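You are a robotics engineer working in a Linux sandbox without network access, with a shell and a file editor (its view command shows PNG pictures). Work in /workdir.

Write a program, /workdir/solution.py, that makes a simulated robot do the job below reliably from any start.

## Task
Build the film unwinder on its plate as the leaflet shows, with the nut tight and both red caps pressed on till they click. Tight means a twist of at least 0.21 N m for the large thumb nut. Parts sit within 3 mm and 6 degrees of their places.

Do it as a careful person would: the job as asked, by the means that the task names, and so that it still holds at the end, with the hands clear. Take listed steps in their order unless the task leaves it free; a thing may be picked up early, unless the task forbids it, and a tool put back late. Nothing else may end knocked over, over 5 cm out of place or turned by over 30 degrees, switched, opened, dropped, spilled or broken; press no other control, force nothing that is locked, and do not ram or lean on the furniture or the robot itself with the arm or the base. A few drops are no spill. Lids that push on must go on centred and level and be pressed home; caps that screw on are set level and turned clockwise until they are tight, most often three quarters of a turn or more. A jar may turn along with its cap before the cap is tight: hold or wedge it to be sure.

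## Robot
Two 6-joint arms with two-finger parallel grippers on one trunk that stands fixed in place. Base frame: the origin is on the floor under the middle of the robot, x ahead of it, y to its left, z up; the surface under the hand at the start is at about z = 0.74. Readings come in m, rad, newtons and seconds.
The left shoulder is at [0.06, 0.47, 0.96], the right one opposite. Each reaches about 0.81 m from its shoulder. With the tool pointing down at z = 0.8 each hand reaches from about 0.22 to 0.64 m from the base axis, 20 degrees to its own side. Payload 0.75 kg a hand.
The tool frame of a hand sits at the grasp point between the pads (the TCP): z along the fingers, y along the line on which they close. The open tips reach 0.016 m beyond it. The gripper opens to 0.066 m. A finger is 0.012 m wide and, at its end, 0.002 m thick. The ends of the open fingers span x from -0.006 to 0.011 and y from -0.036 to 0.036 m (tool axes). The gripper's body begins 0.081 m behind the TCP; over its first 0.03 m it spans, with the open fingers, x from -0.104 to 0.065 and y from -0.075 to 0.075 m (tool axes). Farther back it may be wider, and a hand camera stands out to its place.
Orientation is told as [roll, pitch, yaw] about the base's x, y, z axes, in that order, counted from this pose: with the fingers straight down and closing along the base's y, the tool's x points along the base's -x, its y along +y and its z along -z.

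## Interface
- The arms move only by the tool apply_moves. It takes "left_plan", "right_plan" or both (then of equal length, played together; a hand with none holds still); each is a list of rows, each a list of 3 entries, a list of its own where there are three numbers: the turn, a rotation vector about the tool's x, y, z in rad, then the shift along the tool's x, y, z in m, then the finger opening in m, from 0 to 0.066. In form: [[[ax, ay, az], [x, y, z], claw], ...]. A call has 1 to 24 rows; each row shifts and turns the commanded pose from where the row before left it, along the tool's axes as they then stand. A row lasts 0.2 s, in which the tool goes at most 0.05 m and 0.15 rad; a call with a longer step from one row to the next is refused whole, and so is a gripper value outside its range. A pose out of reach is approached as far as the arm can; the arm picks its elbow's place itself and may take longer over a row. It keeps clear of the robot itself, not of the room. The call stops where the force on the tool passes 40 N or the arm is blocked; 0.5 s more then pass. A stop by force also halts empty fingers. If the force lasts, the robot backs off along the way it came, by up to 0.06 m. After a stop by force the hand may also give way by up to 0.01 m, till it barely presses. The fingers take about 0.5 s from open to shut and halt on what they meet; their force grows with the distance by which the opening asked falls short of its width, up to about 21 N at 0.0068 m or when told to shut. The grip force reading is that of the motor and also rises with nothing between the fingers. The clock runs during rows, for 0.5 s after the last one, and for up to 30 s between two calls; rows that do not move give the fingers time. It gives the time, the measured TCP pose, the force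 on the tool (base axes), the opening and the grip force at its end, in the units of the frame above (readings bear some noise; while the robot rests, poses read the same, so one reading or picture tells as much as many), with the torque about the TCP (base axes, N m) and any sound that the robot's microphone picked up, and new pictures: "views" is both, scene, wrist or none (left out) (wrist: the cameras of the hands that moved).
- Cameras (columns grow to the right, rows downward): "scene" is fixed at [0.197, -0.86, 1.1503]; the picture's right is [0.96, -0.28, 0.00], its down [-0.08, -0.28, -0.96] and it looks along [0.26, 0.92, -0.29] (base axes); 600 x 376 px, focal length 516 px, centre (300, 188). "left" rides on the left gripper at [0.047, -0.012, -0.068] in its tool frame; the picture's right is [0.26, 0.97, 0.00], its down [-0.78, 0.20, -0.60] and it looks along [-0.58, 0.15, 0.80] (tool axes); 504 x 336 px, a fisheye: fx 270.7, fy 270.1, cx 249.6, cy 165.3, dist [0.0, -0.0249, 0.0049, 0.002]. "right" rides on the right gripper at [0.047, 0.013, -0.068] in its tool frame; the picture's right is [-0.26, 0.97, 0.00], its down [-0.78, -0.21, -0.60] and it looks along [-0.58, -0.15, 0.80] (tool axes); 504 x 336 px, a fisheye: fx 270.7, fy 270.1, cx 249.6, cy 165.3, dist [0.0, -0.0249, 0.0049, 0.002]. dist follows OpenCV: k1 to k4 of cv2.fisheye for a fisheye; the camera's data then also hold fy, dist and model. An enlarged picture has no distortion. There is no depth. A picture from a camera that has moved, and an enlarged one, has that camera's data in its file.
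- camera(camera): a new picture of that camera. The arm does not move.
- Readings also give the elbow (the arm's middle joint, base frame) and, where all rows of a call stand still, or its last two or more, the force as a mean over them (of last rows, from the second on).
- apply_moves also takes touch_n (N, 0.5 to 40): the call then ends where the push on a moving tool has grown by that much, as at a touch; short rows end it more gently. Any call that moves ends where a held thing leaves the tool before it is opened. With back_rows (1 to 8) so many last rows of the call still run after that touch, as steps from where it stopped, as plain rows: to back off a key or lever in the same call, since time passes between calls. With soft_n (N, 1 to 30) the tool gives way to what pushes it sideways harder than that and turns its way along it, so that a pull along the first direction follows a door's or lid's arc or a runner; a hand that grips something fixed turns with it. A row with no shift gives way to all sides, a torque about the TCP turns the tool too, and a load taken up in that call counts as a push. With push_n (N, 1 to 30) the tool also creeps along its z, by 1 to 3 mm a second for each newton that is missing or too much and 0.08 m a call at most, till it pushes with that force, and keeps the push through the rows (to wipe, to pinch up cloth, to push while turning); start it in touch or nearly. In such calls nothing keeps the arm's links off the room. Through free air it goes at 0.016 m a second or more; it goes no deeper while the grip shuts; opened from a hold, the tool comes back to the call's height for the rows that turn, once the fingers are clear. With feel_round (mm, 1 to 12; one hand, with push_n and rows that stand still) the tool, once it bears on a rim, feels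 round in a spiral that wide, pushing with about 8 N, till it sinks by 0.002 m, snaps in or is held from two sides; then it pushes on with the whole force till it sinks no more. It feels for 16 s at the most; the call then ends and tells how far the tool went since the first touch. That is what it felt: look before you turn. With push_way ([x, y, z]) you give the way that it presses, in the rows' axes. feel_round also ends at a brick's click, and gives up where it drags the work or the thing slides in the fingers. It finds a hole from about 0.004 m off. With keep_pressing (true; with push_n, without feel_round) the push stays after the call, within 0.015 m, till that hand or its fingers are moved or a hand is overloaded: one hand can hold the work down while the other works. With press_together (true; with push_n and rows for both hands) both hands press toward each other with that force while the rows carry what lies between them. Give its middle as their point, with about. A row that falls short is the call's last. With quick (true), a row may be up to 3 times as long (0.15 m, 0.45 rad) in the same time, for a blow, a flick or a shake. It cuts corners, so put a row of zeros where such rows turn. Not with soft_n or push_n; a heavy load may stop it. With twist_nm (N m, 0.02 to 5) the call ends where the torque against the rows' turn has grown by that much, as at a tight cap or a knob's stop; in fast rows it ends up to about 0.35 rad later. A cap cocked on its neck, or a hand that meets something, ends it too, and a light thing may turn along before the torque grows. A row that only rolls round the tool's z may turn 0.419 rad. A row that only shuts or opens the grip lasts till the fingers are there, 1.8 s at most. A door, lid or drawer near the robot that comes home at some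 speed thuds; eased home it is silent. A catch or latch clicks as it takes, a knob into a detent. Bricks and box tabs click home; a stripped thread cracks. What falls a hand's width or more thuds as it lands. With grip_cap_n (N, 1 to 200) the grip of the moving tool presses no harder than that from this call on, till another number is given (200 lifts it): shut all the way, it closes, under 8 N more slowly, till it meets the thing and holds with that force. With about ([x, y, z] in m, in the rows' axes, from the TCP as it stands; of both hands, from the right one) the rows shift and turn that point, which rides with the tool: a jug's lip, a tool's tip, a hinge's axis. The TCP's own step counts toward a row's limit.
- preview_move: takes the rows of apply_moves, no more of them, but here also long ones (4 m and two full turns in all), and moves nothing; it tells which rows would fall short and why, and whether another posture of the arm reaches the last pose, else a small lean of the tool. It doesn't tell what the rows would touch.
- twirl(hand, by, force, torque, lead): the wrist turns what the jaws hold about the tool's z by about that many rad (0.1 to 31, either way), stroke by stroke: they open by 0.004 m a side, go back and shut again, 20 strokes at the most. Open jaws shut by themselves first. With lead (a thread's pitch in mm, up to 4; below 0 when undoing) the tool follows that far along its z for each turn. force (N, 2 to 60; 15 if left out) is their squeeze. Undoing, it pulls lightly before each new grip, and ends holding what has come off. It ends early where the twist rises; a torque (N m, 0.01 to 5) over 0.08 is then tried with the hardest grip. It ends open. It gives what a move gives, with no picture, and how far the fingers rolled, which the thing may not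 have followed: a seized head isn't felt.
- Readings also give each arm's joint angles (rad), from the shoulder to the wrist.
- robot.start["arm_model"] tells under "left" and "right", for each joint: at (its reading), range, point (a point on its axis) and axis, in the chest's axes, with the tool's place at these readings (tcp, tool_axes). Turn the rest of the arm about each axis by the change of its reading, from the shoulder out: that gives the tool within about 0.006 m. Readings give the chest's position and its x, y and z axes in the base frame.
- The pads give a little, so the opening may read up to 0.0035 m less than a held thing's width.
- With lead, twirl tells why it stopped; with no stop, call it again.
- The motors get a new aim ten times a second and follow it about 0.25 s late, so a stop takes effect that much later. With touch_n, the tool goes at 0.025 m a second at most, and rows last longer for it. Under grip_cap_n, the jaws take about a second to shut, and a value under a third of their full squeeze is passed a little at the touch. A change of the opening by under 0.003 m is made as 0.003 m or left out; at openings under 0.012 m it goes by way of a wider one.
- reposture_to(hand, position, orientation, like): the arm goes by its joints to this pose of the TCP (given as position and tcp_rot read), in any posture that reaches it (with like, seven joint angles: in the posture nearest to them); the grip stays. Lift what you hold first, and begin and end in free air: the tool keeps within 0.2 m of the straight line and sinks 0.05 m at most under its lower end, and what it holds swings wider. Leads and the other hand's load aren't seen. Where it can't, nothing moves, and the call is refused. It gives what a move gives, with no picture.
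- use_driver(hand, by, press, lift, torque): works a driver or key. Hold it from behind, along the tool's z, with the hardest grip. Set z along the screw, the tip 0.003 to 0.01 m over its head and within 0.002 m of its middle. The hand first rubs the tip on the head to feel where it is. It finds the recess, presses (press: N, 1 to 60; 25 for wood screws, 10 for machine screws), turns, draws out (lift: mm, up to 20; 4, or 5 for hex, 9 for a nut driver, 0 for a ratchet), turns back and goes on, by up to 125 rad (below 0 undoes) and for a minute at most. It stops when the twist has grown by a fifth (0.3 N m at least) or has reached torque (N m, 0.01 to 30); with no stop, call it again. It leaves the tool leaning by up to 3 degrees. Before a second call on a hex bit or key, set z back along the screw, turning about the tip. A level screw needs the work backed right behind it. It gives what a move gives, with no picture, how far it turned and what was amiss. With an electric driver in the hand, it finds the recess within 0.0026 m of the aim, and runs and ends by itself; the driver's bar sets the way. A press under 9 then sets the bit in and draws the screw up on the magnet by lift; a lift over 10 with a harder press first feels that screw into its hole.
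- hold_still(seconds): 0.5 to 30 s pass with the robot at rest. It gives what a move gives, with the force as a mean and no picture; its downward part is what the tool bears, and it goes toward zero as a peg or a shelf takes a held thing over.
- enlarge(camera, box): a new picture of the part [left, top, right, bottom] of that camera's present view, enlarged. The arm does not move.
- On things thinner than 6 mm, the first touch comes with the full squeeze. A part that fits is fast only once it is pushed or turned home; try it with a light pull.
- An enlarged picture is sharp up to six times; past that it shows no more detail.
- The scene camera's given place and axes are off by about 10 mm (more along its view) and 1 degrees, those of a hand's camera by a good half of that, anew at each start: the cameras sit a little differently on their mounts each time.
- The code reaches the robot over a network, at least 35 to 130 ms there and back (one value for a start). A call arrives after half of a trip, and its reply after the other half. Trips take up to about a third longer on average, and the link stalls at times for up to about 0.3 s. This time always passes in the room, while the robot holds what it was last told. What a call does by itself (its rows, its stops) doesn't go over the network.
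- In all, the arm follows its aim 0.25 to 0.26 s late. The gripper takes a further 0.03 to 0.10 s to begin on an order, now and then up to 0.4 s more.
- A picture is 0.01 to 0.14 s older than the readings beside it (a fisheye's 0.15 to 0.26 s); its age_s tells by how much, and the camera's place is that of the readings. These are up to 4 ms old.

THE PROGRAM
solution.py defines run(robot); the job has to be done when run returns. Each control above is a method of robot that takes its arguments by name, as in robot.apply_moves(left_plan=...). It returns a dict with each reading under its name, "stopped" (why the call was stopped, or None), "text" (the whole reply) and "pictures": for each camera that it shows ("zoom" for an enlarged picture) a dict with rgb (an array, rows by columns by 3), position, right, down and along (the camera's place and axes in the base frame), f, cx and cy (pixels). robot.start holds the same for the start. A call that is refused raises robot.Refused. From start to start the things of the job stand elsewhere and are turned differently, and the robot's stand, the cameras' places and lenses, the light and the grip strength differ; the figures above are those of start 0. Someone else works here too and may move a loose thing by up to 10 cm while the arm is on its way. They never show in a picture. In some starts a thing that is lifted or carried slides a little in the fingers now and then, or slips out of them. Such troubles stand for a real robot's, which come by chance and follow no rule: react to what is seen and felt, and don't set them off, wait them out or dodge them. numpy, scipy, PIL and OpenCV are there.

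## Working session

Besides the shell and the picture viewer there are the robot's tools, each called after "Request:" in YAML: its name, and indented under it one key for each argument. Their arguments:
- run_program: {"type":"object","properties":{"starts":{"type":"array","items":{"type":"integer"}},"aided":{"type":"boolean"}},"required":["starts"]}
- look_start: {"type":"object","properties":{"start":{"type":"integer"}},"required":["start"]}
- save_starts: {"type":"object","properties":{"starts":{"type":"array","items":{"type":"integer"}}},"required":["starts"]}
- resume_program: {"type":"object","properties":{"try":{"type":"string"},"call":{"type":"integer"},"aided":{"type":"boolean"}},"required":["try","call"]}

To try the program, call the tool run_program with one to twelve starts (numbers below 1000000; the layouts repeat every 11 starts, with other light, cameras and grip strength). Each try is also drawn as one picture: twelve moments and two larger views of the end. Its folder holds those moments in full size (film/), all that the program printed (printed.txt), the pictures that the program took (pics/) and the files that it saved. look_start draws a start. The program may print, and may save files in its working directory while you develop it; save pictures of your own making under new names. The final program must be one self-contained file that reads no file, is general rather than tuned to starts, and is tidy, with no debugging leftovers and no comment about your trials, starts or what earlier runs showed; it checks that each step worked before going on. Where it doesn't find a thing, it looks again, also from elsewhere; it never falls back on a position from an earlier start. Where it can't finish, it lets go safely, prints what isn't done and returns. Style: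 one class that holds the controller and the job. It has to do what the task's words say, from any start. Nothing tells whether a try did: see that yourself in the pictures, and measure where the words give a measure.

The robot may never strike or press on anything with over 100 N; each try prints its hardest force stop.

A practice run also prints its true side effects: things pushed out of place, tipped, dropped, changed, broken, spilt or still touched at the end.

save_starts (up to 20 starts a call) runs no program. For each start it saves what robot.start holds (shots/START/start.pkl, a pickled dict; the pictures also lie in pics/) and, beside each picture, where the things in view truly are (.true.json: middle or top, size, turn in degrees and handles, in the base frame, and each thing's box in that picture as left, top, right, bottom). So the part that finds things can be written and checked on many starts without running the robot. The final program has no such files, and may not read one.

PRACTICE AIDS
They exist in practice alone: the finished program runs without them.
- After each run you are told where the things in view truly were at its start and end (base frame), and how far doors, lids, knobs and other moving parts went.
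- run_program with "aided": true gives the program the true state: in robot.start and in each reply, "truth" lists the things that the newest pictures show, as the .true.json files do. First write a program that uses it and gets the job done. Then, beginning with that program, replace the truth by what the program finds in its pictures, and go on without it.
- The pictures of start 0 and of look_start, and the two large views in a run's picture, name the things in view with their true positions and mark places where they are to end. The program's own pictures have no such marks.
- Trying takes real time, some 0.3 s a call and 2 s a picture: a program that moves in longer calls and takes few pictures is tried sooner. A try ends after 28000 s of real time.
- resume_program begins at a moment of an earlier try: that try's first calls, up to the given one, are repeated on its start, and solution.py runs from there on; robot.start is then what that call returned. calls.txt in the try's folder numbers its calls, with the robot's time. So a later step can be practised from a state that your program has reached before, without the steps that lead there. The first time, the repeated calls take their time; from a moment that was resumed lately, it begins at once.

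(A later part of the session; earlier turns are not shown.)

```bash
cd /workdir && cat src/a_head.py src/b_geom.py src/c_edges.py
```

```text
"""Builds the film unwinder on its plate, in the order of the leaflet.

Each arm first calibrates its joints and its camera against the plate and its own fingertips. Every part is
then found, measured between the fingers, threaded onto its post under closed-loop control, and checked.
Poses are 4x4 matrices, lengths metres, angles radians.
"""
from types import SimpleNamespace

import cv2
import numpy as np

MM = 1e-3
UP = np.array([0.0, 0.0, 1.0])
TABLE = 0.74
CELL = 2 * MM                                  # of maps of the bench
BENCH_AREA = (0.1, 0.8, -0.56, 0.46)           # x from, x to, y from, y to
PLATFORM_EDGE, PLATFORM_TOP = 0.174, 0.84      # of the robot's own stand
CARRY_HEIGHT = TABLE + 0.092                   # of a carried part's foot

# The plate, in its own frame: origin in the middle of its top, y towards the spindle.
PLATE_HALF = (59.15 * MM, 91.1 * MM)
PLATE_THICKNESS = 8 * MM
SPINDLE_AT = (0.0, 35 * MM)
POSTS_AT = ((-33 * MM, -62 * MM), (33 * MM, -62 * MM))
MARK_RADIUS = 15 * MM
SPINDLE_TOP, POST_TOP = 65 * MM, 54 * MM
NUT_SEAT, PITCH = 55.5 * MM, 1.25 * MM
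TIGHT, FIRM, HARD = 0.21, 0.27, 0.4            # twists, in N m: asked for, aimed at, and not to be passed
CAP_PUSH = 24.0                                # newtons, at most

# Colours, as boxes of hue (degrees from -60), saturation and value.
BENCH = [(188, 224, 0.32, 0.67, 0.15, 1.0)]
TAN = [(21, 39, 0.3, 0.75, 0.1, 1.0)]
ORANGE = [(8, 25, 0.52, 1.0, 0.15, 1.0)]
BLUE = [(195, 222, 0.68, 1.0, 0.3, 1.0)]
CARD = [(26, 55, 0.14, 0.55, 0.15, 1.0)]
BRASS = [(39, 125, 0.25, 1.0, 0.1, 1.0), (39, 75, 0.1, 1.0, 0.93, 1.0)]
BLACK = [(-60, 300, 0.0, 0.3, 0.0, 0.48), (-60, 300, 0.0, 1.0, 0.0, 0.19)]
WHITE = [(-60, 300, 0.0, 0.3, 0.45, 1.0)]
RED = [(-55, 8, 0.3, 1.0, 0.15, 1.0)]


def kind_of_part(name, tints, solid, bore, grip, rims=(), smooth=True):
    """A part, in millimetres and standing on its foot.

    solid: its cylinders (radius, bottom, top);
    grip: the width between the fingers, their depth below the top and their distance from the axis;
    rims: further circles that show (radius, height); smooth: whether its flanks have a clean outline.
    """
    solid, (width, depth, offset) = np.array(solid) * MM, np.array(grip) * MM
    return SimpleNamespace(name=name, tints=tints, solid=solid, bore=bore * MM,
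                           rims=np.array(rims) * MM, smooth=smooth, width=width, depth=depth, offset=offset,
                           radius=solid[:, 0].max(), height=solid[:, 2].max())


WASHER = kind_of_part("brake washer", TAN, [(20, 0, 8)], 6.5, (40, 7, 0))
HUB = kind_of_part("roll hub", ORANGE, [(52, 0, 3), (13, 3, 32)], 6.5, (26, 9.5, 0))
ROLL = kind_of_part("film roll", BLUE, [(52, 0, 30)], 38, (14, 10, 45), rims=[(40.1, 30)])
DISC = kind_of_part("clamp disc", BLACK, [(46, 0, 3), (13, 3, 15)], 6.5, (26, 9.5, 0))
NUT = kind_of_part("thumb nut", BRASS, [(14.2, 0, 14)], 4.3, (29.5, 10, 0), smooth=False)
WHITE_ROLLER = kind_of_part("white roller", WHITE, [(11, 0, 44)], 4.5, (22, 18, 0))
BLACK_ROLLER = kind_of_part("black roller", BLACK, [(11, 0, 44)], 4.5, (22, 18, 0))
CAP = kind_of_part("red cap", RED, [(9, 0, 12), (6, 14.9, 15)], 0, (18, 11.5, 0))

# The arm.
HANDS = ("left", "right")
JOINTS = [0, 1, 3, 4, 5, 6]                    # the joints that move, among the seven that are read
SHOULDER = 1
WRIST_TO_TCP = 0.2
UPPER_ARM, FOREARM = 0.306, 0.3
LONGEST_REACH = 0.596                          # shoulder to wrist
LEANS = np.arange(-0.3, 0.91, 0.075)
HEADINGS = np.arange(-2.4, 2.41, 0.15)
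# Friction gives each joint a dead band: the shoulder's by its edges going up and down, the others by half its width.
SHOULDER_LEADS = (-0.034, 0.007)
PLAY = np.array([2.2, 0, 4.0, 2.0, 2.5, 2.5]) * 1e-3
LEAST_TURN_ROUND = np.array([0.7, 5, 1.5, 0.6, 0.9, 0.9]) * 1e-3
USUAL_LEADS = np.array([(-4, -40, -6, -10, -12, -8), (4, 12, 14, 10, 6, 8)]) * 1e-3
LARGEST_LEADS = np.array([(-30, -70, -60, -80, -80, -200), (30, 80, 60, 80, 80, 200)]) * 1e-3
DOWNWARD = np.diag([-1.0, 1.0, -1.0])
FULL_OPENING = 0.066
SQUEEZE = 9 * MM                               # by how much the opening asked falls short of a part's width
TRAVEL_HEIGHT = 0.87
FRICTION_PUSH, TOUCH = 3.0, 5.0                # newtons: read while going down freely, and beyond that at a touch
RELAY_COST = 8.0
PECKS, MISHAPS = 8, 8                          # how many to bear, at one shoulder and with one part
# How a part may have slid in the fingers: along the tool's x and z in millimetres, and round its y.
SLIDES = [(0, 0, 0), (0, 5, 0), (0, -5, 0), (5, 0, 0), (-5, 0, 0), (0, 0, 0.2), (0, 0, -0.2), (0, 9, 0)]
FISHEYE_FOCAL, FISHEYE_CENTRE = 270.0, np.array([252.0, 168.0])
SURVEY_SHIFTS = ((0, 0), (0.04, 0.07), (-0.03, -0.07))
# Postures over the plate: turn of the heading, lean, height and opening.
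PLATE_VIEWS = [(0, 0, 0.95, 0.066), (0.5, 0.3, 0.9, 0.05), (0, 0.5, 0.88, 0.04), (-0.5, 0.15, 0.92, 0.066),
               (0, 0.2, 0.87, 0.055)]

# A finger, in the tool frame: its tip, and how its sides spread with the distance behind the tip.
TIP_X = (-3.0 * MM, 6.8 * MM)
TIP_Z = 15.9 * MM
TIP_THICKNESS = 2 * MM
SPREAD_BACK, SPREAD_FRONT, SPREAD_OUT, SPREAD_IN = 0.353, 0.207, 0.417, 0.096
# Boxes in the tool frame, each as x from, x to, y to either side, z from, z to: rail, camera and bracket.
HAND_BOXES = np.array([(-40, 25, 75, -111, -81), (40, 65, 33, -105, -68), (-120, -65, 30, -150, -100)]) * MM

# Spread of an arm's unknowns: joint offsets, sag under gravity, place and turn of the camera on its mount.
CALIBRATION_SPREAD = np.r_[[0.04] * 6, 0.03, 0.03, 0.03, 0.05, 0.05, [0.007] * 3, [0.007] * 3]


# ---------------------------------------------------------------------------------------------- geometry

def rotation(vector):
    return cv2.Rodrigues(np.asarray(vector, float))[0]


def rotation_vector(matrix):
    skew = np.array([matrix[2, 1] - matrix[1, 2], matrix[0, 2] - matrix[2, 0], matrix[1, 0] - matrix[0, 1]]) / 2
    sine = np.linalg.norm(skew)
    return skew * np.arctan2(sine, (np.trace(matrix) - 1) / 2) / sine if sine > 1e-12 else skew


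def pose(position=(0, 0, 0), axes=np.eye(3)):
    result = np.eye(4)
    result[:3, :3], result[:3, 3] = axes, position
    return result


def inverse(frame):
    return pose(-frame[:3, :3].T @ frame[:3, 3], frame[:3, :3].T)


def carried(frame, points):
    """Points of a frame, in the frame that it is given in."""
    return np.asarray(points) @ frame[:3, :3].T + frame[:3, 3]


def nudged(frame, step):
    """The frame shifted by step[:3] and turned about its own origin by step[3:]."""
    return pose(frame[:3, 3] + step[:3], rotation(step[3:]) @ frame[:3, :3])


def gap(goal, frame):
    """The step that nudges the frame onto the goal."""
    return np.r_[goal[:3, 3] - frame[:3, 3], rotation_vector(goal[:3, :3] @ frame[:3, :3].T)]


def raised(frame, height):
    return pose(frame[:3, 3] + height * UP, frame[:3, :3])


def tool_axes(heading, lean):
    """Fingers that close level and lean from straight down towards the heading."""
    return rotation(heading * UP) @ rotation([0, -lean, 0]) @ DOWNWARD


def holding(point, axes, place):
    """The tool pose with these axes that brings a point of the tool to a place."""
    return pose(np.asarray(place) - axes @ point, axes)


def bearing(vector):
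    return np.arctan2(vector[1], vector[0])


def unit(vectors):
    return vectors / np.maximum(np.linalg.norm(vectors, axis=-1, keepdims=True), 1e-12)


def slope(function, x, step=1e-6):
    """Value and Jacobian of a function."""
    value = function(x)
    return value, np.array([function(x + step * row) - value for row in np.eye(len(x))]).T / step


def forward(arm, angles):
    """Tool pose for joint angles, with the joints' axes and a point on each."""
    chain, axes, points = np.eye(4), np.empty((6, 3)), np.empty((6, 3))
    for i in range(6):
        axes[i], points[i] = chain[:3, :3] @ arm.axes[i], carried(chain, arm.points[i])
        turn = rotation(arm.axes[i] * (angles[i] - arm.rest[i]))
        chain = chain @ pose(arm.points[i] - turn @ arm.points[i], turn)
    return chain @ arm.rest_tool, axes, points


def jacobian(axes, points, place):
    return np.r_[np.cross(axes, place - points).T, axes.T]


def solve_joints(model, goal, angles):
    """Joint angles, near the given ones, at which model(angles) puts the tool at the goal."""
    for _ in range(40):
        tool, axes, points = model(angles)
        miss = gap(goal, tool)
        if np.abs(miss).max() < 1e-6:
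            break
        matrix = jacobian(axes, points, tool[:3, 3])
        step = np.linalg.solve(matrix.T @ matrix + 1e-6 * np.eye(6), matrix.T @ miss)
        angles = angles + step / max(1.0, np.abs(step).max() / 0.3)
    return angles


def deflected(arm, angles, calibration):
    """Like forward(), for the true arm: its joints are offset and sag under the hand's weight."""
    tool, axes, points = forward(arm, angles)
    levers = -np.cross(axes, carried(tool, (0, 0, -0.1)) - points)[:, 2]
    return forward(arm, angles + calibration[:6] + np.r_[0, calibration[6:11]] * levers)


# ------------------------------------------------------------------------------------ fitting models to edges

def project(view, points):
    local = carried(inverse(view.camera), points)
    return local[..., :2] / np.maximum(local[..., 2:], 1e-4) * view.focal + view.centre


def sample(image, pixels, outside=0):
    grid = np.float32(pixels - 0.5)
    return cv2.remap(image, grid[..., 0], grid[..., 1], cv2.INTER_LINEAR, borderValue=outside)


def brightness(colour):
    return (colour[..., 0] + colour[..., 1] + colour[..., 2]) / 3


def blueness(colour):
    return (colour[..., 2] - colour[..., 0]) / (brightness(colour) + 20)


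def tinted(colours, tints, light=1.0):
    """Which colours lie in one of the boxes, if they may get as little as that share of the light."""
    hue, saturation, value = np.moveaxis(cv2.cvtColor(np.float32(colours) / 255, cv2.COLOR_RGB2HSV), 2, 0)
    hue = (hue + 60) % 360 - 60
    return np.any([(box[0] <= hue) & (hue <= box[1]) & (box[2] <= saturation) & (saturation <= box[3])
                   & (light * box[4] <= value) & (value <= box[5] + 0.01) for box in tints], axis=0)


def line_edge(start, end, outward, count, test):
    """An edge is its sample points, their tangents, their outward sides and a test of the colours across it."""
    start, end = np.asarray(start, float), np.asarray(end, float)
    points = start + (end - start) * (np.arange(count)[:, None] + 0.5) / count
    return points, np.tile(unit(end - start), (count, 1)), np.tile(np.asarray(outward, float), (count, 1)), test


def arc_edge(middle, radius, count, test, first=0.0, last=2 * np.pi):
    angles = first + (last - first) * (np.arange(count) + 0.5) / count
    outward = np.c_[np.cos(angles), np.sin(angles), np.zeros(count)]
    return np.asarray(middle) + radius * outward, np.cross(UP, outward), outward, test


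def facing_arc(middle, radius, eye):
    """First and last angle of the side of an upright cylinder that faces the eye."""
    towards = eye[:2] - np.asarray(middle)[:2]
    half = np.arccos(min(radius / max(np.linalg.norm(towards), 1e-9), 1.0))
    return bearing(towards) - half, bearing(towards) + half


def flank_edges(middle, radius, low, high, eye, count, test):
    """The two outlines of an upright cylinder."""
    first, last = facing_arc(middle, radius, eye)
    edges = []
    for angle in (first, last) if last - first > 1 else ():
        outward = np.array([np.cos(angle), np.sin(angle), 0])
        foot = np.r_[middle[:2], 0] + radius * outward
        edges.append(line_edge(foot + low * UP, foot + high * UP, outward, count, test))
    return edges


def plate_edges(eye, black_side):
    """The plate's outline and, once it is known which way round it lies, its marks and the posts' flanks."""
    def outline(inner, outer):
        return (blueness(inner) < 0.22) & (brightness(inner) > 50) & (blueness(outer) > blueness(inner) + 0.22)

    def darker(inner, outer):
        return (brightness(inner) < 0.8 * brightness(outer)) & (np.abs(blueness(outer)) < 0.22)

    def lighter(inner, outer):
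        ratio = brightness(outer) / (brightness(inner) + 1)
        return (ratio < 0.96) & (ratio > 0.5) & (np.abs(blueness(outer)) < 0.22)

    edges = []
    for axis, sign in ((0, -1), (0, 1), (1, -1), (1, 1)):
        outward, along = sign * np.eye(3)[axis], PLATE_HALF[1 - axis] * np.eye(3)[1 - axis]
        bevel = 1.7 * MM if eye @ outward > PLATE_HALF[axis] else 0.55 * MM
        middle = outward * PLATE_HALF[axis] - bevel * UP
        edges.append(line_edge(middle - along, middle + along, outward, 36 - 12 * axis, outline))
    if black_side is not None:
        for side, at in enumerate(POSTS_AT):
            edges.append(arc_edge((*at, 0), MARK_RADIUS, 36, darker if side == black_side else lighter))
            edges += flank_edges(at, 3.95 * MM, 3 * MM, 42 * MM, eye, 8, darker)
        edges += flank_edges(SPINDLE_AT, 5.95 * MM, 3 * MM, 47 * MM, eye, 14, darker)
    return edges


def finger_edges(opening):
    def outline(inner, outer):
        return (brightness(inner) < 80) & (brightness(outer) > brightness(inner) + 25)

    edges, length = [], 28 * MM
    for side in (-1, 1):
        back, front = (np.array([x, side * opening / 2, TIP_Z]) for x in TIP_X)
        corner = front + (0, side * TIP_THICKNESS, 0)
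        edges += [line_edge(back + (MM, 0, 0), front - (MM, 0, 0), (0, -0.3 * side, 1), 10, outline),
                  line_edge(back, back + length * np.array([-SPREAD_BACK, side * SPREAD_IN, -1]),
                            (-0.3, -side, 0), 20, outline),
                  line_edge(corner, corner + length * np.array([SPREAD_FRONT, side * SPREAD_OUT, -1]),
                            (1, 0.3 * side, 0.5), 20, outline)]
    return edges


def part_edges(kind, eye, strict):
    """A part's outline and bore; unless strict, also the edges that lie between two of its own faces."""
    light = 1.0 if strict else 0.4

    def outline(inner, outer):
        alike = tinted(outer, kind.tints) & ~((kind.tints is BLACK) & (brightness(outer) > 2 * brightness(inner) + 25))
        return tinted(inner, kind.tints, light) & ~(strict & alike)

    def bore(inner, outer):
        return tinted(outer, CARD if kind is ROLL else kind.tints, light) & (
            ~tinted(inner, kind.tints + CARD) | (brightness(inner) < (0.8 if strict else 1.0) * brightness(outer)))

    def core(inner, outer):
        return tinted(inner, CARD) & ~tinted(outer, CARD)

    edges = [arc_edge((0, 0, height), radius, 48, core) for radius, height in kind.rims]
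    if kind.bore and eye[2] > kind.height:
        edges.append(arc_edge((0, 0, kind.height), kind.bore, 32, bore))
    for radius, low, high in kind.solid:
        first, last = facing_arc((0, 0), radius, eye)
        if kind.smooth and high - low > MM and low == 0:
            edges += [arc_edge((0, 0, high), radius, 32, outline, last, first + 2 * np.pi),
                      arc_edge((0, 0, low), radius, 24, outline, first, last)]
            if high - low > 5 * MM:
                edges += flank_edges((0, 0), radius, low + MM, high - MM, eye, int(2 + (high - low) / (3 * MM)), outline)
                edges += [] if strict else [arc_edge((0, 0, high), radius, 24, outline, first, last)]
        elif not strict or not kind.smooth:
            edges.append(arc_edge((0, 0, high), radius, 40, outline))
    shown = [~behind_part(kind, eye, points, -0.3 * MM) for points, *_ in edges]
    return [(points[keep], tangents[keep], outward[keep], test)
            for (points, tangents, outward, test), keep in zip(edges, shown) if keep.any()]


def behind_part(kind, eye, points, margin, bore=0):
    """Which points a part hides from the eye, all in the part's frame; with bore, not those seen in its mouth."""
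    hidden = np.any([behind_cylinder(eye, points, radius + margin, low - margin, high + margin)
                     for radius, low, high in kind.solid], axis=0)
    return hidden & ~behind_cylinder(eye, points, bore - margin, kind.height - MM, kind.height) if bore else hidden


def behind_fingers(view, points, margin=0.7 * MM):
    """Which points the camera's own fingers hide."""
    shape = points.shape[:-1]
    to_tool = inverse(view.tool)
    eye = carried(to_tool, view.camera[:3, 3])
    rays = carried(to_tool, points.reshape(-1, 3)) - eye
    hidden = np.zeros(len(rays), bool)
    for side in (-1, 1):
        half = view.opening / 2
        faces = np.array([(0, 0, 1, TIP_Z), (0, 0, -1, 0.085),
                          (1, 0, SPREAD_FRONT, TIP_X[1] + SPREAD_FRONT * TIP_Z),
                          (-1, 0, SPREAD_BACK, SPREAD_BACK * TIP_Z - TIP_X[0]),
                          (0, side, SPREAD_OUT, half + TIP_THICKNESS + SPREAD_OUT * TIP_Z),
                          (0, -side, -SPREAD_IN, -half - SPREAD_IN * TIP_Z)])
        closing = rays @ faces[:, :3].T
        crossing = (faces[:, 3] + margin - faces[:, :3] @ eye) / np.where(closing == 0, 1e-12, closing)
        enter = np.where(closing < 0, crossing, 0).max(axis=1)
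        hidden |= enter < np.minimum(np.where(closing >= 0, crossing, 1).min(axis=1), 1)
    return hidden.reshape(shape)


def behind_cylinder(eye, points, radius, low, high):
    """Which points an upright cylinder about the origin hides from the eye."""
    rays = points - eye
    square = np.maximum((rays[..., :2] ** 2).sum(axis=-1), 1e-12)
    nearest = -(rays[..., :2] @ eye[:2]) / square
    inside = nearest ** 2 - (eye[:2] @ eye[:2] - radius ** 2) / square
    half = np.sqrt(np.maximum(inside, 0))
    rise = np.where(rays[..., 2] == 0, 1e-12, rays[..., 2])
    levels = np.array([(low - eye[2]) / rise, (high - eye[2]) / rise])
    enter = np.maximum(np.maximum(nearest - half, levels.min(axis=0)), 0)
    return (inside > 0) & (enter < np.minimum(np.minimum(nearest + half, levels.max(axis=0)), 1))


def match_edges(view, frame, edges, span, hidden):
    """Searches across each visible sample of the edges, span pixels either way, for the edge in the picture."""
    matches, offsets = [], np.arange(-span, span + 1)
    for local, tangents, outward, test in edges:
        points = carried(frame, local)
        pixels = project(view, points)
        normals = unit(project(view, carried(frame, local + 1e-4 * tangents)) - pixels)[:, ::-1] * (1, -1)
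        outwards = project(view, carried(frame, local + 1e-4 * outward)) - pixels
        normals *= np.where((normals * outwards).sum(axis=1) < 0, -1, 1)[:, None]
        visible = (pixels > 4).all(axis=1) & (pixels < np.array(view.image.shape[1::-1]) - 4).all(axis=1)
        visible &= ~hidden(points)
        if not visible.any():
            continue
        local, pixels, normals = local[visible], pixels[visible], normals[visible]
        probes = pixels[:, None] + normals[:, None] * np.arange(-span - 3, span + 4)[:, None]
        colours = sample(view.image, np.clip(probes, 0.5, np.array(view.image.shape[1::-1]) - 0.5))
        contrast = np.linalg.norm(colours[:, 2:] - colours[:, :-2], axis=2)
        before, here, after = contrast[:, 1:-3], contrast[:, 2:-2], contrast[:, 3:-1]
        merit = here * ((here >= before) & (here >= after) & test(colours[:, :-6], colours[:, 6:]))
        merit *= np.exp(-0.5 * (offsets / (0.8 * span)) ** 2)
        best = (np.arange(len(local)), merit.argmax(axis=1))
        fraction = 0.5 * (before - after)[best] / np.minimum((before + after - 2 * here)[best], -1e-6)
        matches.append((local, pixels + normals * (offsets[best[1]] + fraction)[:, None], normals, merit[best] > 4))
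    if not matches:
        return np.zeros((0, 3)), np.zeros((0, 2)), np.zeros((0, 2)), np.zeros(0, bool)
    return [np.concatenate(column) for column in zip(*matches)]


def fit_model(view, edges_for, guess, spread, spans, hidden):
    """Moves a rigid model from its guessed frame onto the picture's edges, coarse to fine.

    Gives the frame, what the picture tells of it (inverse covariance), and how many and what share of the
    visible samples lie on an edge.
    """
    frame, prior = guess, np.diag(1 / np.square(spread))
    fit = SimpleNamespace(frame=guess, information=np.zeros((6, 6)), count=0, share=0.0)
    for span in spans:
        eye = carried(inverse(frame), view.camera[:3, 3])
        local, pixels, normals, found = match_edges(view, frame, edges_for(eye), span, hidden)
        if found.sum() < 8:
            return SimpleNamespace(frame=guess, information=np.zeros((6, 6)), count=0, share=0.0)
        local, pixels, normals = local[found], pixels[found], normals[found]
        for scale in np.maximum(span / np.array([2, 3, 5, 7, 7]), 0.5):
            misses, matrix = slope(lambda step: ((project(view, carried(nudged(frame, step), local)) - pixels)
                                                 * normals).sum(axis=1), np.zeros(6))
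            weighted = matrix.T / (scale ** 2 + misses ** 2) / 4
            fit.information = weighted @ matrix
            frame = nudged(frame, np.linalg.solve(fit.information + prior,
                                                  prior @ gap(guess, frame) - weighted @ misses))
        fit.frame, fit.count = frame, int((np.abs(misses) < max(1.2, view.focal / 500)).sum())
        fit.share = fit.count / len(found)
    return fit


def fit_part(view, kind, guess, spread, span, hidden):
    """Fits a part that may lie up to span, in metres, from where it is guessed to be.

    Without a span the guess is taken to be close, and all the part's edges are used from the start.
    """
    scale = view.focal / np.linalg.norm(guess[:3, 3] - view.camera[:3, 3])
    spans = [int(each) for each in (span or 1.5 * MM) * scale * 0.5 ** np.array([0, 0, 1, 2, 3, 4]) if each > 5] + [5]
    rough = fit_model(view, lambda eye: part_edges(kind, eye, span > 0), guess, spread, spans, hidden)
    return fit_model(view, lambda eye: part_edges(kind, eye, False), rough.frame, spread, (4, 3), hidden)
```

```bash
cd /workdir && cat src/d_maps.py src/e_plan.py
```

```text
# ------------------------------------------------------------------------------------------ finding things

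def bench_map(view, area, height, cell):
    """The picture laid flat on a level plane: colours, and where the picture shows that plane at all."""
    xs, ys = np.arange(area[0], area[1], cell), np.arange(area[2], area[3], cell)
    points = np.dstack([*np.meshgrid(xs, ys, indexing="ij"), np.full((len(xs), len(ys)), height)])
    pixels = project(view, points)
    seen = (pixels > 1).all(axis=2) & (pixels < np.array(view.image.shape[1::-1]) - 1).all(axis=2)
    seen[seen] = ~behind_fingers(view, points[seen], 3 * MM)
    for part in view.covers:
        to_part = inverse(part.frame)
        seen[seen] = ~behind_part(part.kind, carried(to_part, view.camera[:3, 3]), carried(to_part, points[seen]), 4 * MM)
    return sample(view.image, np.clip(pixels, -9, 9999)), seen


def mean_under(kernel, mask, seen):
    """Mean of a mask under a kernel at every cell, and the share of the kernel that is seen there."""
    kernel = np.float32(kernel) / kernel.sum()
    share = cv2.filter2D(np.float32(seen), -1, kernel, borderType=cv2.BORDER_CONSTANT)
    total = cv2.filter2D(np.float32(mask * seen), -1, kernel, borderType=cv2.BORDER_CONSTANT)
    return total / np.maximum(share, 1e-3), share


def find_plate(view, area, cell=4 * MM):
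    """Best place for a grey rectangle of the plate's size on the blue bench: score and frame."""
    colours, seen = bench_map(view, area, TABLE + PLATE_THICKNESS, cell)
    grey = (np.abs(blueness(colours)) < 0.22) & (brightness(colours) > 60)
    bench = blueness(colours) > 0.3
    xs, ys = np.meshgrid(*[np.arange(-35, 36) * cell] * 2, indexing="ij")
    best = (0.0, None)
    for heading in np.radians(np.arange(-90, 90, 5)):
        beyond = np.maximum(np.abs(xs * np.cos(heading) + ys * np.sin(heading)) - PLATE_HALF[0],
                            np.abs(ys * np.cos(heading) - xs * np.sin(heading)) - PLATE_HALF[1])
        inner, share = mean_under(beyond < 0, grey, seen)
        outer, _ = mean_under((beyond > 0) & (beyond < 20 * MM), bench, seen)
        score = inner * outer * np.minimum(share / 0.8, 1)
        i, j = np.unravel_index(score.argmax(), score.shape)
        if score[i, j] > best[0]:
            best = (score[i, j], pose((area[0] + i * cell, area[2] + j * cell, TABLE + PLATE_THICKNESS),
                                      rotation(heading * UP)))
    return best


def find_black_mark(view, plate):
    """The plate's frame turned so that the posts lie at its -y end, and which of them has the black mark."""
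    choices = []
    for frame in (plate, plate @ pose(axes=rotation(np.pi * UP))):
        for side, at in enumerate(POSTS_AT):
            ring = carried(frame, arc_edge((*at, 0), 0.65 * MARK_RADIUS, 24, None)[0])
            shown = ring[~behind_fingers(view, ring, 4 * MM)]
            if len(shown) > 12:
                choices.append((np.median(brightness(sample(view.image, project(view, shown)[None]))), frame, side))
    choices.sort(key=lambda choice: choice[0])
    if len(choices) < 3 or choices[0][0] > 0.65 * choices[1][0]:
        return None, None
    return choices[0][1:]


def outline_scores(kind, stance, eye, colours, seen):
    """How well a part that stands at each cell of a map explains the colours in and around its outline."""
    reach = int((kind.radius + 2 * kind.height + 8 * MM) / CELL)
    steps = np.arange(-reach, reach + 1) * CELL
    to_part = inverse(stance)
    cells = carried(to_part, np.dstack([*np.meshgrid(steps, steps, indexing="ij"), np.zeros((len(steps),) * 2)]))
    eye = carried(to_part, eye)
    inside = behind_part(kind, eye, cells, -1 * MM, kind.bore)
    around = behind_part(kind, eye, cells, 7 * MM) & ~behind_part(kind, eye, cells, 2 * MM)
    own = tinted(colours, kind.tints)
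    inner, share = mean_under(inside, own, seen)
    outer, ring = mean_under(around, np.where(tinted(colours, BENCH), 1, np.where(own, 0, 0.4)), seen)
    return inner * outer ** 2 * np.minimum(np.minimum(share, ring) / 0.5, 1)


def find_parts(views, kind, area, stance=np.eye(4)):
    """Frames in which the views show a part on the bench, with their scores, best first.

    The stance is the part's frame as it rests on a level plane at the origin.
    """
    least, pad = 0.4 * (kind.radius ** 2 - kind.bore ** 2) / CELL ** 2, int((kind.radius + kind.height) / CELL) + 8
    sharp = broad = weights = 0
    for view in views:
        colours, seen = bench_map(view, area, TABLE, CELL)
        scores = np.zeros(seen.shape, np.float32)
        _, _, blobs, middles = cv2.connectedComponentsWithStats(np.uint8(tinted(colours, kind.tints) & seen))
        for (left, top, wide, high, size), (j, i) in zip(blobs[1:], middles[1:]):
            if size > least:
                window = np.s_[max(top - pad, 0):top + high + pad, max(left - pad, 0):left + wide + pad]
                eye = view.camera[:3, 3] - (area[0] + i * CELL, area[2] + j * CELL, TABLE)
                scores[window] = np.maximum(scores[window],
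                                            outline_scores(kind, stance, eye, colours[window], seen[window]))
        weight = np.clip(2 * cv2.blur(np.float32(seen), (pad, pad)) - 1, 0, 1) ** 2
        sharp, weights = sharp + weight * scores, weights + weight
        broad = broad + weight * cv2.dilate(scores, np.ones((7, 7)))
    scores = broad / np.maximum(weights, 0.3)
    merit = scores + 0.5 * sharp / np.maximum(weights, 0.3)
    peaks = np.argwhere((merit >= cv2.dilate(merit, np.ones((15, 15)))) & (scores > 0.25))
    found = [(scores[i, j], pose((area[0] + i * CELL, area[2] + j * CELL, TABLE)) @ stance) for i, j in peaks]
    return sorted(found, key=lambda each: -each[0])


# ------------------------------------------------------------------------------------------ choosing grips

def cell_of(points):
    """Row and column in a map of the bench."""
    size = np.ceil(np.diff(BENCH_AREA)[::2] / CELL - 1e-6).astype(int)
    cells = np.clip(np.rint((np.asarray(points)[..., :2] - BENCH_AREA[::2]) / CELL).astype(int), 0, size - 1)
    return cells[..., 0], cells[..., 1]


def disc_of(radius):
    return cv2.getStructuringElement(cv2.MORPH_ELLIPSE, (2 * round(radius / CELL) + 1,) * 2)


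def add_cylinder(heights, middle, radius, top):
    row, column = cell_of(middle)
    outline = cv2.circle(np.zeros(heights.shape, np.uint8), (int(column), int(row)), round(radius / CELL), 1, -1)
    heights[outline > 0] = np.maximum(heights[outline > 0], top)


def clutter_heights(views, known):
    """Guessed heights of what stands on the bench besides the known things: the broader, the taller."""
    bare = shown = False
    for view in views:
        colours, seen = bench_map(view, BENCH_AREA, TABLE, CELL)
        bare, shown = bare | seen & tinted(colours, BENCH), shown | seen
    taken = np.uint8(shown & ~bare & ~known)
    taken[:cell_of((PLATFORM_EDGE + 0.07, 0))[0]] = 0
    inside = cv2.distanceTransform(taken, cv2.DIST_L2, 3) * CELL
    broad = cv2.dilate(inside, disc_of(14 * MM))
    return np.float32(TABLE + taken * np.where(broad > 12 * MM, 0.05 + 1.5 * np.minimum(inside, 0.15), 0.012))


def finger_gap(kind):
    """The opening with which the fingers go down around a part."""
    return kind.width + 16 * MM


def hand_points(opening):
    """Points on the underside of the hand, in the tool frame."""
    points = [(x, side * y, TIP_Z - back) for side in (-1, 1) for back in np.array([0, 10, 25, 45, 70, 95]) * MM
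              for x in (TIP_X[0] - SPREAD_BACK * back, TIP_X[1] + SPREAD_FRONT * back)
              for y in (opening / 2, opening / 2 + TIP_THICKNESS + SPREAD_OUT * back)]
    for first, last, half, low, high in HAND_BOXES:
        ys = np.linspace(-half, half, int(half / (6 * MM)) + 1)
        points += [(x, y, high) for x in np.linspace(first, last, 4) for y in ys] + [(last, y, low) for y in ys]
    return np.array(points)


def grip_pose(kind, lean, side):
    """The tool's pose in the frame of a part that it grips, heading along that frame's x."""
    axes = tool_axes(0, lean)
    pad = np.array([np.mean(TIP_X) + 4 * MM * np.sin(lean), 0, TIP_Z])
    lowest = min(axes[2, 0] * (x - pad[0]) for x in TIP_X)
    return holding(pad, axes, (0, side * kind.offset, kind.height - kind.depth - lowest))


def turned_to(place, heading):
    return pose(place, rotation(heading * UP))


def posture_costs(arm, tools):
    """How awkward tool poses are: near the end of the arm's reach, or with the wrist straight or twisted."""
    fingers = tools[:, :3, 2]
    wrist = tools[:, :3, 3] - WRIST_TO_TCP * fingers - arm.shoulder
    reach, azimuth = np.linalg.norm(wrist, axis=1), bearing(wrist.T)
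    fold, lift = (np.arccos(np.clip((reach ** 2 + near ** 2 - far ** 2) / (2 * reach * near), -1, 1))
                  for near, far in ((FOREARM, UPPER_ARM), (UPPER_ARM, FOREARM)))
    rise = np.arcsin(wrist[:, 2] / reach)
    dip = fold - rise
    bend = -np.sin(dip) * (fingers[:, 0] * np.cos(azimuth) + fingers[:, 1] * np.sin(azimuth)) - np.cos(dip) * fingers[:, 2]
    twist = np.abs((bearing(tools[:, :3, 1].T) - np.pi / 2 - azimuth + np.pi) % (2 * np.pi) - np.pi)
    lowest = deflected(arm, np.r_[0, arm.limits[SHOULDER, 1], 0.7, 0, 0.5, 0], arm.calibration)[2]
    spare = rise + lift - np.arcsin(unit(lowest[SHOULDER + 1] - lowest[SHOULDER])[2])
    cost = (0.4 * twist + np.maximum(reach - LONGEST_REACH + 0.025, 0) * 40 + np.maximum(0.55 - bend, 0) * 4
            + np.maximum(0.07 - spare, 0) * 40)
    possible = (reach < LONGEST_REACH - 4 * MM) & (reach > 0.25) & (bend > 0.14) & (twist < 2.0) & (spare > 0.015)
    return np.where(possible, cost, np.inf)


def grip_costs(arms, kind, place, rise, heights):
    """The cost of each heading for each way to hold a part at a place, from which it has to rise that far.

    The ways are keyed by hand, lean and the side on which the fingers take an off-centre grip.
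    """
    near, wide = (cv2.dilate(heights, disc_of(margin)) for margin in (4 * MM, 12 * MM))
    frames = np.array([turned_to(place, heading) for heading in HEADINGS])
    hand, costs = hand_points(finger_gap(kind)), {}
    for lean in LEANS:
        for side in (-1, 1) if kind.offset else (0,):
            tools = frames @ grip_pose(kind, lean, side)
            points = np.einsum("hij,pj->hpi", tools[:, :3, :3], hand) + tools[:, None, :3, 3]
            crowding = sum(weight * np.maximum(level[cell_of(points)] + margin - points[..., 2], 0).max(axis=1)
                           for level, margin, weight in ((near, 0, 1500), (wide, 6 * MM, 60)))
            for arm in arms:
                posture = np.maximum(posture_costs(arm, tools), posture_costs(arm, tools + (pose(rise * UP) - np.eye(4))))
                costs[arm.hand, lean, side] = crowding + posture + abs(lean - 0.05)
    return costs


def best_transfer(taking, leaving):
    """The cheapest way to hold a part at both ends of a transfer, with its cost and both headings."""
    way = min(taking, key=lambda each: taking[each].min() + leaving[each].min())
    return SimpleNamespace(hand=way[0], lean=way[1], side=way[2], cost=taking[way].min() + leaving[way].min(),
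                           taking=HEADINGS[taking[way].argmin()], leaving=HEADINGS[leaving[way].argmin()])


def best_stroke(costs):
    """The way to hold a part that allows the longest turn, with the headings at which that begins and ends."""
    strokes = []
    for (hand, lean, _), row in costs.items():
        bounds = np.flatnonzero(np.diff(np.r_[0, row < min(row.min() + 1.5, 6.0), 0]))
        strokes += [SimpleNamespace(hand=hand, lean=lean, first=HEADINGS[end - 1], last=HEADINGS[start],
                                    merit=HEADINGS[end - 1] - HEADINGS[start] - 2 * row[start:end].mean())
                    for start, end in bounds.reshape(-1, 2)]
    return max(strokes, key=lambda stroke: stroke.merit)
```

```bash
cd /workdir && cat src/f_ctrl.py
```

```text
class Mishap(Exception):
    """An attempt at a step went wrong."""


class UnwinderBuilder:
    """The controller of both arms and the job that they do."""

    def __init__(self, robot):
        self.robot = robot
        self.reading = robot.start
        self.arms = {hand: self.make_arm(hand) for hand in HANDS}
        self.sounds = []
        self.plate = None
        self.black_side = None
        self.sightings = []
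        self.parts, self.mistaken, self.clutter, self.searches = [], [], None, 0

    # ------------------------------------------------------------------------------------------- readings

    def make_arm(self, hand):
        start = self.robot.start
        model = start["arm_model"][hand]
        chest = pose(start["chest position"], np.array(start["chest axes"]).T)
        arm = SimpleNamespace(hand=hand, rest=np.array(model["at"])[JOINTS], limits=np.array(model["range"])[JOINTS])
        arm.points = carried(chest, np.array(model["point"])[JOINTS])
        arm.axes = unit(np.array(model["axis"])[JOINTS] @ chest[:3, :3].T)
        arm.rest_tool = chest @ pose(model["tcp"], self.squared(np.array(model["tool_axes"]).T))
        arm.shoulder = arm.points[SHOULDER]
        arm.calibration = np.zeros(len(CALIBRATION_SPREAD))
        arm.mount = inverse(self.read_tool(arm)) @ self.read_camera(start["pictures"][hand])
        arm.angles = arm.rest
        self.read_joints(arm)
        arm.aim, arm.way, arm.opening = arm.angles.copy(), np.zeros(6), FULL_OPENING
        arm.edges, arm.touch = list(SHOULDER_LEADS), None
        arm.side, arm.parked, arm.astray, arm.load = np.sign(arm.shoulder[1]), False, False, None
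        return arm

    @staticmethod
    def squared(axes):
        left, _, right = np.linalg.svd(axes)
        return left @ right

    def read_tool(self, arm):
        roll, pitch, yaw = self.reading[arm.hand + "_tcp_rot"]
        axes = rotation([0, 0, yaw]) @ rotation([0, pitch, 0]) @ rotation([roll, 0, 0]) @ DOWNWARD
        return pose(self.reading[arm.hand + "_position"], axes)

    def read_camera(self, picture):
        axes = np.array([picture["right"], picture["down"], picture["along"]]).T
        return pose(picture["position"], self.squared(axes))

    def read_joints(self, arm):
        """The joint angles, from the pose reading, which is finer than their own."""
        coarse = np.array(self.reading[arm.hand + "_joint angles"])[JOINTS]
        arm.angles = solve_joints(lambda angles: forward(arm, angles), self.read_tool(arm), coarse)

    def call(self, control, **arguments):
        try:
            self.reading = control(**arguments)
        except self.robot.Refused as refusal:
            raise Mishap(f"a call was refused: {refusal}") from refusal
        self.sounds.append(str(self.reading.get("heard", "")))
        for arm in self.arms.values():
            self.read_joints(arm)

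    def width(self, arm):
        return self.reading[arm.hand + "_opening"]

    def force(self, arm):
        return np.array(self.reading[arm.hand + "_wrist_force"])

    def twist(self, arm):
        """The torque against a clockwise turn, about the tool's z."""
        return -np.array(self.reading[arm.hand + "_moment"]) @ self.read_tool(arm)[:3, 2]

    def tool(self, arm):
        """Where the tool truly is."""
        return deflected(arm, arm.angles, arm.calibration)[0]

    def joints_for(self, arm, goal, near):
        return solve_joints(lambda angles: deflected(arm, angles, arm.calibration), goal, near)

    # --------------------------------------------------------------------------------------------- motion

    def send(self, arm, aims, opening=None):
        """Commands a series of joint aims, one row each unless a step is too long."""
        if opening is not None:
            arm.opening = float(np.clip(opening, 0, FULL_OPENING))
        rows, last = [], forward(arm, arm.aim)[0]
        for aim in aims:
            goal = forward(arm, aim)[0]
            step = gap(goal, last)
            only_roll = np.abs(aim - arm.aim)[:5].max() < 1e-9
            count = int(max(np.linalg.norm(step[:3]) / 0.049, np.linalg.norm(step[3:]) / (0.3 if only_roll else 0.148)))
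            for _ in range(count + 1):
                part = step / (count + 1)
                rows.append([(part[3:] @ last[:3, :3]).tolist(), (part[:3] @ last[:3, :3]).tolist(), arm.opening])
                last = nudged(last, part)
            arm.aim, last = aim, goal
        arm.astray, astray = True, arm.astray
        for first in range(0, len(rows), 24):
            self.call(self.robot.apply_moves, **{arm.hand + "_plan": rows[first:first + 24]})
            if self.reading["stopped"] or any("out of reach" in key for key in self.reading):
                arm.aim, arm.way = arm.angles.copy(), np.zeros(6)
                raise Mishap(f"the {arm.hand} arm stopped: {self.reading['stopped'] or 'out of reach'}")
        arm.astray = astray

    def regain(self, arm):
        """After a stop, commands the pose at which the arm stands, so that its aim is known again."""
        if arm.astray:
            angles = arm.angles
            self.call(self.robot.reposture_to, hand=arm.hand, position=list(self.reading[arm.hand + "_position"]),
                      orientation=list(self.reading[arm.hand + "_tcp_rot"]),
                      like=list(self.reading[arm.hand + "_joint angles"]))
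            arm.aim, arm.way, arm.astray = angles, np.zeros(6), False

    def follow(self, arm, path, opening=None, afresh=False):
        """Takes the joints along a path of angles. Each aim leads its joint to the edge of the dead band.

        A lead that has built up is kept while its joint keeps its way, unless the path starts afresh.
        Where the shoulder's edges lie is learnt from free moves near the bench.
        """
        aims, lead, first, last = [], arm.aim - arm.angles, arm.angles, arm.angles
        if afresh:
            lead = np.clip(lead, *USUAL_LEADS)
        for angles in path:
            moving = np.abs(angles - last) > 4e-4
            way = np.where(moving, np.sign(angles - last), arm.way)
            lead = lead + PLAY * (way - arm.way)
            down = way[SHOULDER]
            if moving[SHOULDER] and (afresh or down != arm.way[SHOULDER]):
                lead[SHOULDER] = arm.edges[int(down > 0)] - (0 if afresh else 0.003 * down)
            aims.append(np.clip(angles + np.clip(lead, *LARGEST_LEADS), *arm.limits.T))
            arm.way, last = way, angles
        self.send(arm, aims, opening)
        free = abs(self.force(arm)[2]) < FRICTION_PUSH + TOUCH and self.tool(arm)[2, 3] < TRAVEL_HEIGHT + 0.02
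        if free and moving[SHOULDER] and down * (arm.angles - first)[SHOULDER] > 0.004:
            arm.edges[int(down > 0)] += 0.35 * ((arm.aim - arm.angles)[SHOULDER] - arm.edges[int(down > 0)])

    def within_reach(self, arm, goal):
        """The goal, drawn in towards the shoulder as far as the arm's length demands."""
        wrist = carried(goal, (0, 0, -WRIST_TO_TCP)) - arm.shoulder
        excess = np.linalg.norm(wrist[:2]) - np.sqrt(LONGEST_REACH ** 2 - wrist[2] ** 2)
        return nudged(goal, np.r_[-max(excess, 0) * unit(wrist[:2]), 0, 0, 0, 0])

    def glide(self, arm, goals, pace=0.035, opening=None):
        """Moves the tool through the goals on straight lines, at most pace a row, easing in and out."""
        path, tool, angles = [], self.tool(arm), arm.angles
        for goal in goals:
            step = gap(goal, tool)
            count = int(max(np.linalg.norm(step[:3]) / pace, np.linalg.norm(step[3:]) / 0.12) * 1.2) + 1
            for share in np.arange(1, count + 1) / count:
                eased = share - 0.2 * np.sin(2 * np.pi * share) / (2 * np.pi)
                angles = self.joints_for(arm, self.within_reach(arm, nudged(tool, step * eased)), angles)
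                path.append(angles)
            tool = goal
        self.follow(arm, path, opening, True)

    def miss(self, arm, goal, point):
        """How far a point of the tool, and the tool's axes, are from where the goal puts them."""
        return gap(self.within_reach(arm, goal) @ pose(point), self.tool(arm) @ pose(point))

    def correct(self, arm, miss, point):
        """One small step that takes out a miss, above all its sideways part, sparing joints a turn round."""
        tool, axes, points = deflected(arm, arm.angles, arm.calibration)
        weights = 1 / np.array([0.2 * MM, 0.2 * MM, 1.0 * MM, 0.006, 0.006, 0.02])
        matrix = jacobian(axes, points, carried(tool, point)) * weights[:, None]
        free = np.ones(6, bool)
        for _ in range(3):
            step = np.zeros(6)
            step[free] = np.linalg.solve(matrix[:, free].T @ matrix[:, free] + 400 * np.eye(free.sum()),
                                         matrix[:, free].T @ (miss * weights))
            futile = (step * arm.way < 0) & (np.abs(step) < LEAST_TURN_ROUND)
            futile[SHOULDER] &= abs(miss[2]) < 1.4 * MM
            if not futile.any():
                break
            free &= ~futile
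        self.follow(arm, [arm.angles + step])

    def fine_step(self, arm, shift, point):
        """The joint step that shifts a point of the tool with the wrist and, if it is to rise or sink, the elbow."""
        tool, axes, points = deflected(arm, arm.angles, arm.calibration)
        shares = np.array([0.1, 0, len(shift) > 2, 1, 1, 0])
        matrix = jacobian(axes, points, carried(tool, point))[:len(shift)] * shares
        return shares * (matrix.T @ np.linalg.solve(matrix @ matrix.T + 1e-5 * np.eye(len(shift)), shift))

    def trim(self, arm, miss, point):
        """Takes out a small sideways miss."""
        step = self.fine_step(arm, miss[:2], point)
        step[(step * arm.way < 0) & (np.abs(step) < LEAST_TURN_ROUND)] = 0
        self.follow(arm, [arm.angles + step])

    def settle(self, arm, goal, point, sideways=0.4 * MM, above=1.0 * MM, below=3.0 * MM, tries=14):
        """Closes in on a goal, if possible from above, until a point of the tool is within the tolerances."""
        for _ in range(tries):
            if self.force(arm)[2] > FRICTION_PUSH + 3 * TOUCH:
                raise Mishap(f"the {arm.hand} hand met something")
            miss = self.miss(arm, goal, point)
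            off, level = np.linalg.norm(miss[:2]), -above < miss[2] < below
            if not level or off > 2.5 * MM or np.linalg.norm(miss[3:5]) > 0.025:
                miss[2] = 0 if level else miss[2] + (0.5 * above if miss[2] < 0 else 0)
                self.correct(arm, 0.8 * miss, point)
            elif off > sideways:
                self.trim(arm, 0.8 * miss, point)
            else:
                return True
        return False

    def set_opening(self, arm, opening):
        self.send(arm, [arm.aim] * 2, opening)

    # ---------------------------------------------------------------------------------- pictures, calibration

    def look(self, arm, box):
        """An enlarged picture by the arm's camera, with the camera's true place."""
        self.call(self.robot.hold_still, seconds=0.5)
        picture = self.robot.enlarge(camera=arm.hand, box=[int(value) for value in box])["pictures"]["zoom"]
        read = self.read_camera(picture) @ inverse(arm.mount)
        view = SimpleNamespace(arm=arm, image=cv2.GaussianBlur(np.float32(picture["rgb"]), (0, 0), 0.8),
                               focal=picture["f"], centre=np.array([picture["cx"], picture["cy"]]),
                               angles=solve_joints(lambda angles: forward(arm, angles), read, arm.angles),
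                               opening=self.width(arm), covers=[part for part in self.parts if part.fitted])
        return self.locate(view)

    @staticmethod
    def true_mount(arm, calibration):
        return nudged(arm.mount, calibration[11:])

    def locate(self, view):
        view.tool = deflected(view.arm, view.angles, view.arm.calibration)[0]
        view.camera = view.tool @ self.true_mount(view.arm, view.arm.calibration)
        return view

    def note_sighting(self, view, fit, of_plate):
        """Keeps a fit as evidence for the calibration."""
        turn = np.kron(np.eye(2), (np.eye(4) if of_plate else view.tool)[:3, :3])
        covariance = np.linalg.inv(turn.T @ fit.information @ turn + np.eye(6))
        floor = np.diag(np.square([0.2 * MM] * 3 + [0.001] * 3)) * (1 if of_plate else 4)
        self.sightings.append(SimpleNamespace(
            arm=view.arm, angles=view.angles, of_plate=of_plate, seen=inverse(view.camera) @ fit.frame,
            weight=np.linalg.cholesky(np.linalg.inv(covariance + floor)).T))

    def sight_fingers(self, view):
        known = any(each.arm is view.arm and not each.of_plate for each in self.sightings)
        fit = fit_model(view, lambda eye: finger_edges(view.opening), view.tool, [0.007] * 3 + [0.007] * 3,
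                        (8, 4, 3) if known else (60, 40, 20, 10, 5, 3), lambda points: np.zeros(len(points), bool))
        if fit.share > 0.5:
            self.note_sighting(view, fit, False)
            self.calibrate()
            self.locate(view)
        return fit.share > 0.5

    def fit_plate(self, view, guess, spans):
        return fit_model(view, lambda eye: plate_edges(eye, self.black_side), guess,
                         [0.02] * 3 + [0.06] * 3, spans, lambda points: self.hidden(view, points))

    def sight_plate(self, view, guess, spans):
        fit = self.fit_plate(view, guess, spans)
        good = fit.share > 0.5 and fit.count > 50
        if good:
            self.note_sighting(view, fit, True)
            self.calibrate()
            self.locate(view)
        return good

    def calibrate(self):
        """Fits the plate's place and both arms' unknowns to all sightings so far."""
        size = len(CALIBRATION_SPREAD)
        for _ in range(3):
            plate = np.eye(4) if self.plate is None else self.plate
            unknowns = np.concatenate([np.zeros(4)] + [arm.calibration for arm in self.arms.values()])
            unknowns[2] = 0 if self.plate is None else plate[2, 3] - TABLE - PLATE_THICKNESS
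            normal = np.diag(1 / np.square(np.r_[1, 1, 0.005, 1, CALIBRATION_SPREAD, CALIBRATION_SPREAD]))
            pull = -normal @ unknowns
            for each in self.sightings:
                columns = np.r_[:4, 4 + size * HANDS.index(each.arm.hand) + np.arange(size)]
                miss, matrix = self.sighting_miss(each, plate)
                miss, matrix = each.weight @ miss, each.weight @ matrix
                trust = 1 / (1 + miss @ miss / 30)
                normal[np.ix_(columns, columns)] += trust * matrix.T @ matrix
                pull[columns] -= trust * matrix.T @ miss
            step = np.linalg.solve(normal, pull)
            if self.plate is not None:
                self.plate = nudged(plate, np.r_[step[:3], 0, 0, step[3]])
            for arm, change in zip(self.arms.values(), step[4:].reshape(2, size)):
                arm.calibration = arm.calibration + change

    def sighting_miss(self, sighting, plate):
        """By how much a sighting disagrees with the calibration, and how that changes with the unknowns."""
        arm = sighting.arm
        mount = self.true_mount(arm, arm.calibration)
        tool, axes, points = deflected(arm, sighting.angles, arm.calibration)
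        base = tool if sighting.of_plate else np.eye(4)
        camera = base @ mount
        seen = camera @ sighting.seen
        matrix = np.zeros((6, 4 + len(CALIBRATION_SPREAD)))
        matrix[:3, -6:-3] = base[:3, :3]
        matrix[:, -3:] = jacobian(base[:3, :3].T, camera[:3, 3], seen[:3, 3])
        if not sighting.of_plate:
            return gap(seen, np.eye(4)), matrix
        levers = -np.cross(axes, carried(tool, (0, 0, -0.1)) - points)[:, 2]
        matrix[[0, 1, 2, 5], [0, 1, 2, 3]] = -1
        matrix[:, 4:10] = jacobian(axes, points, seen[:3, 3])
        matrix[:, 10:15] = matrix[:, 5:10] * levers[1:]
        return gap(seen, plate), matrix
```

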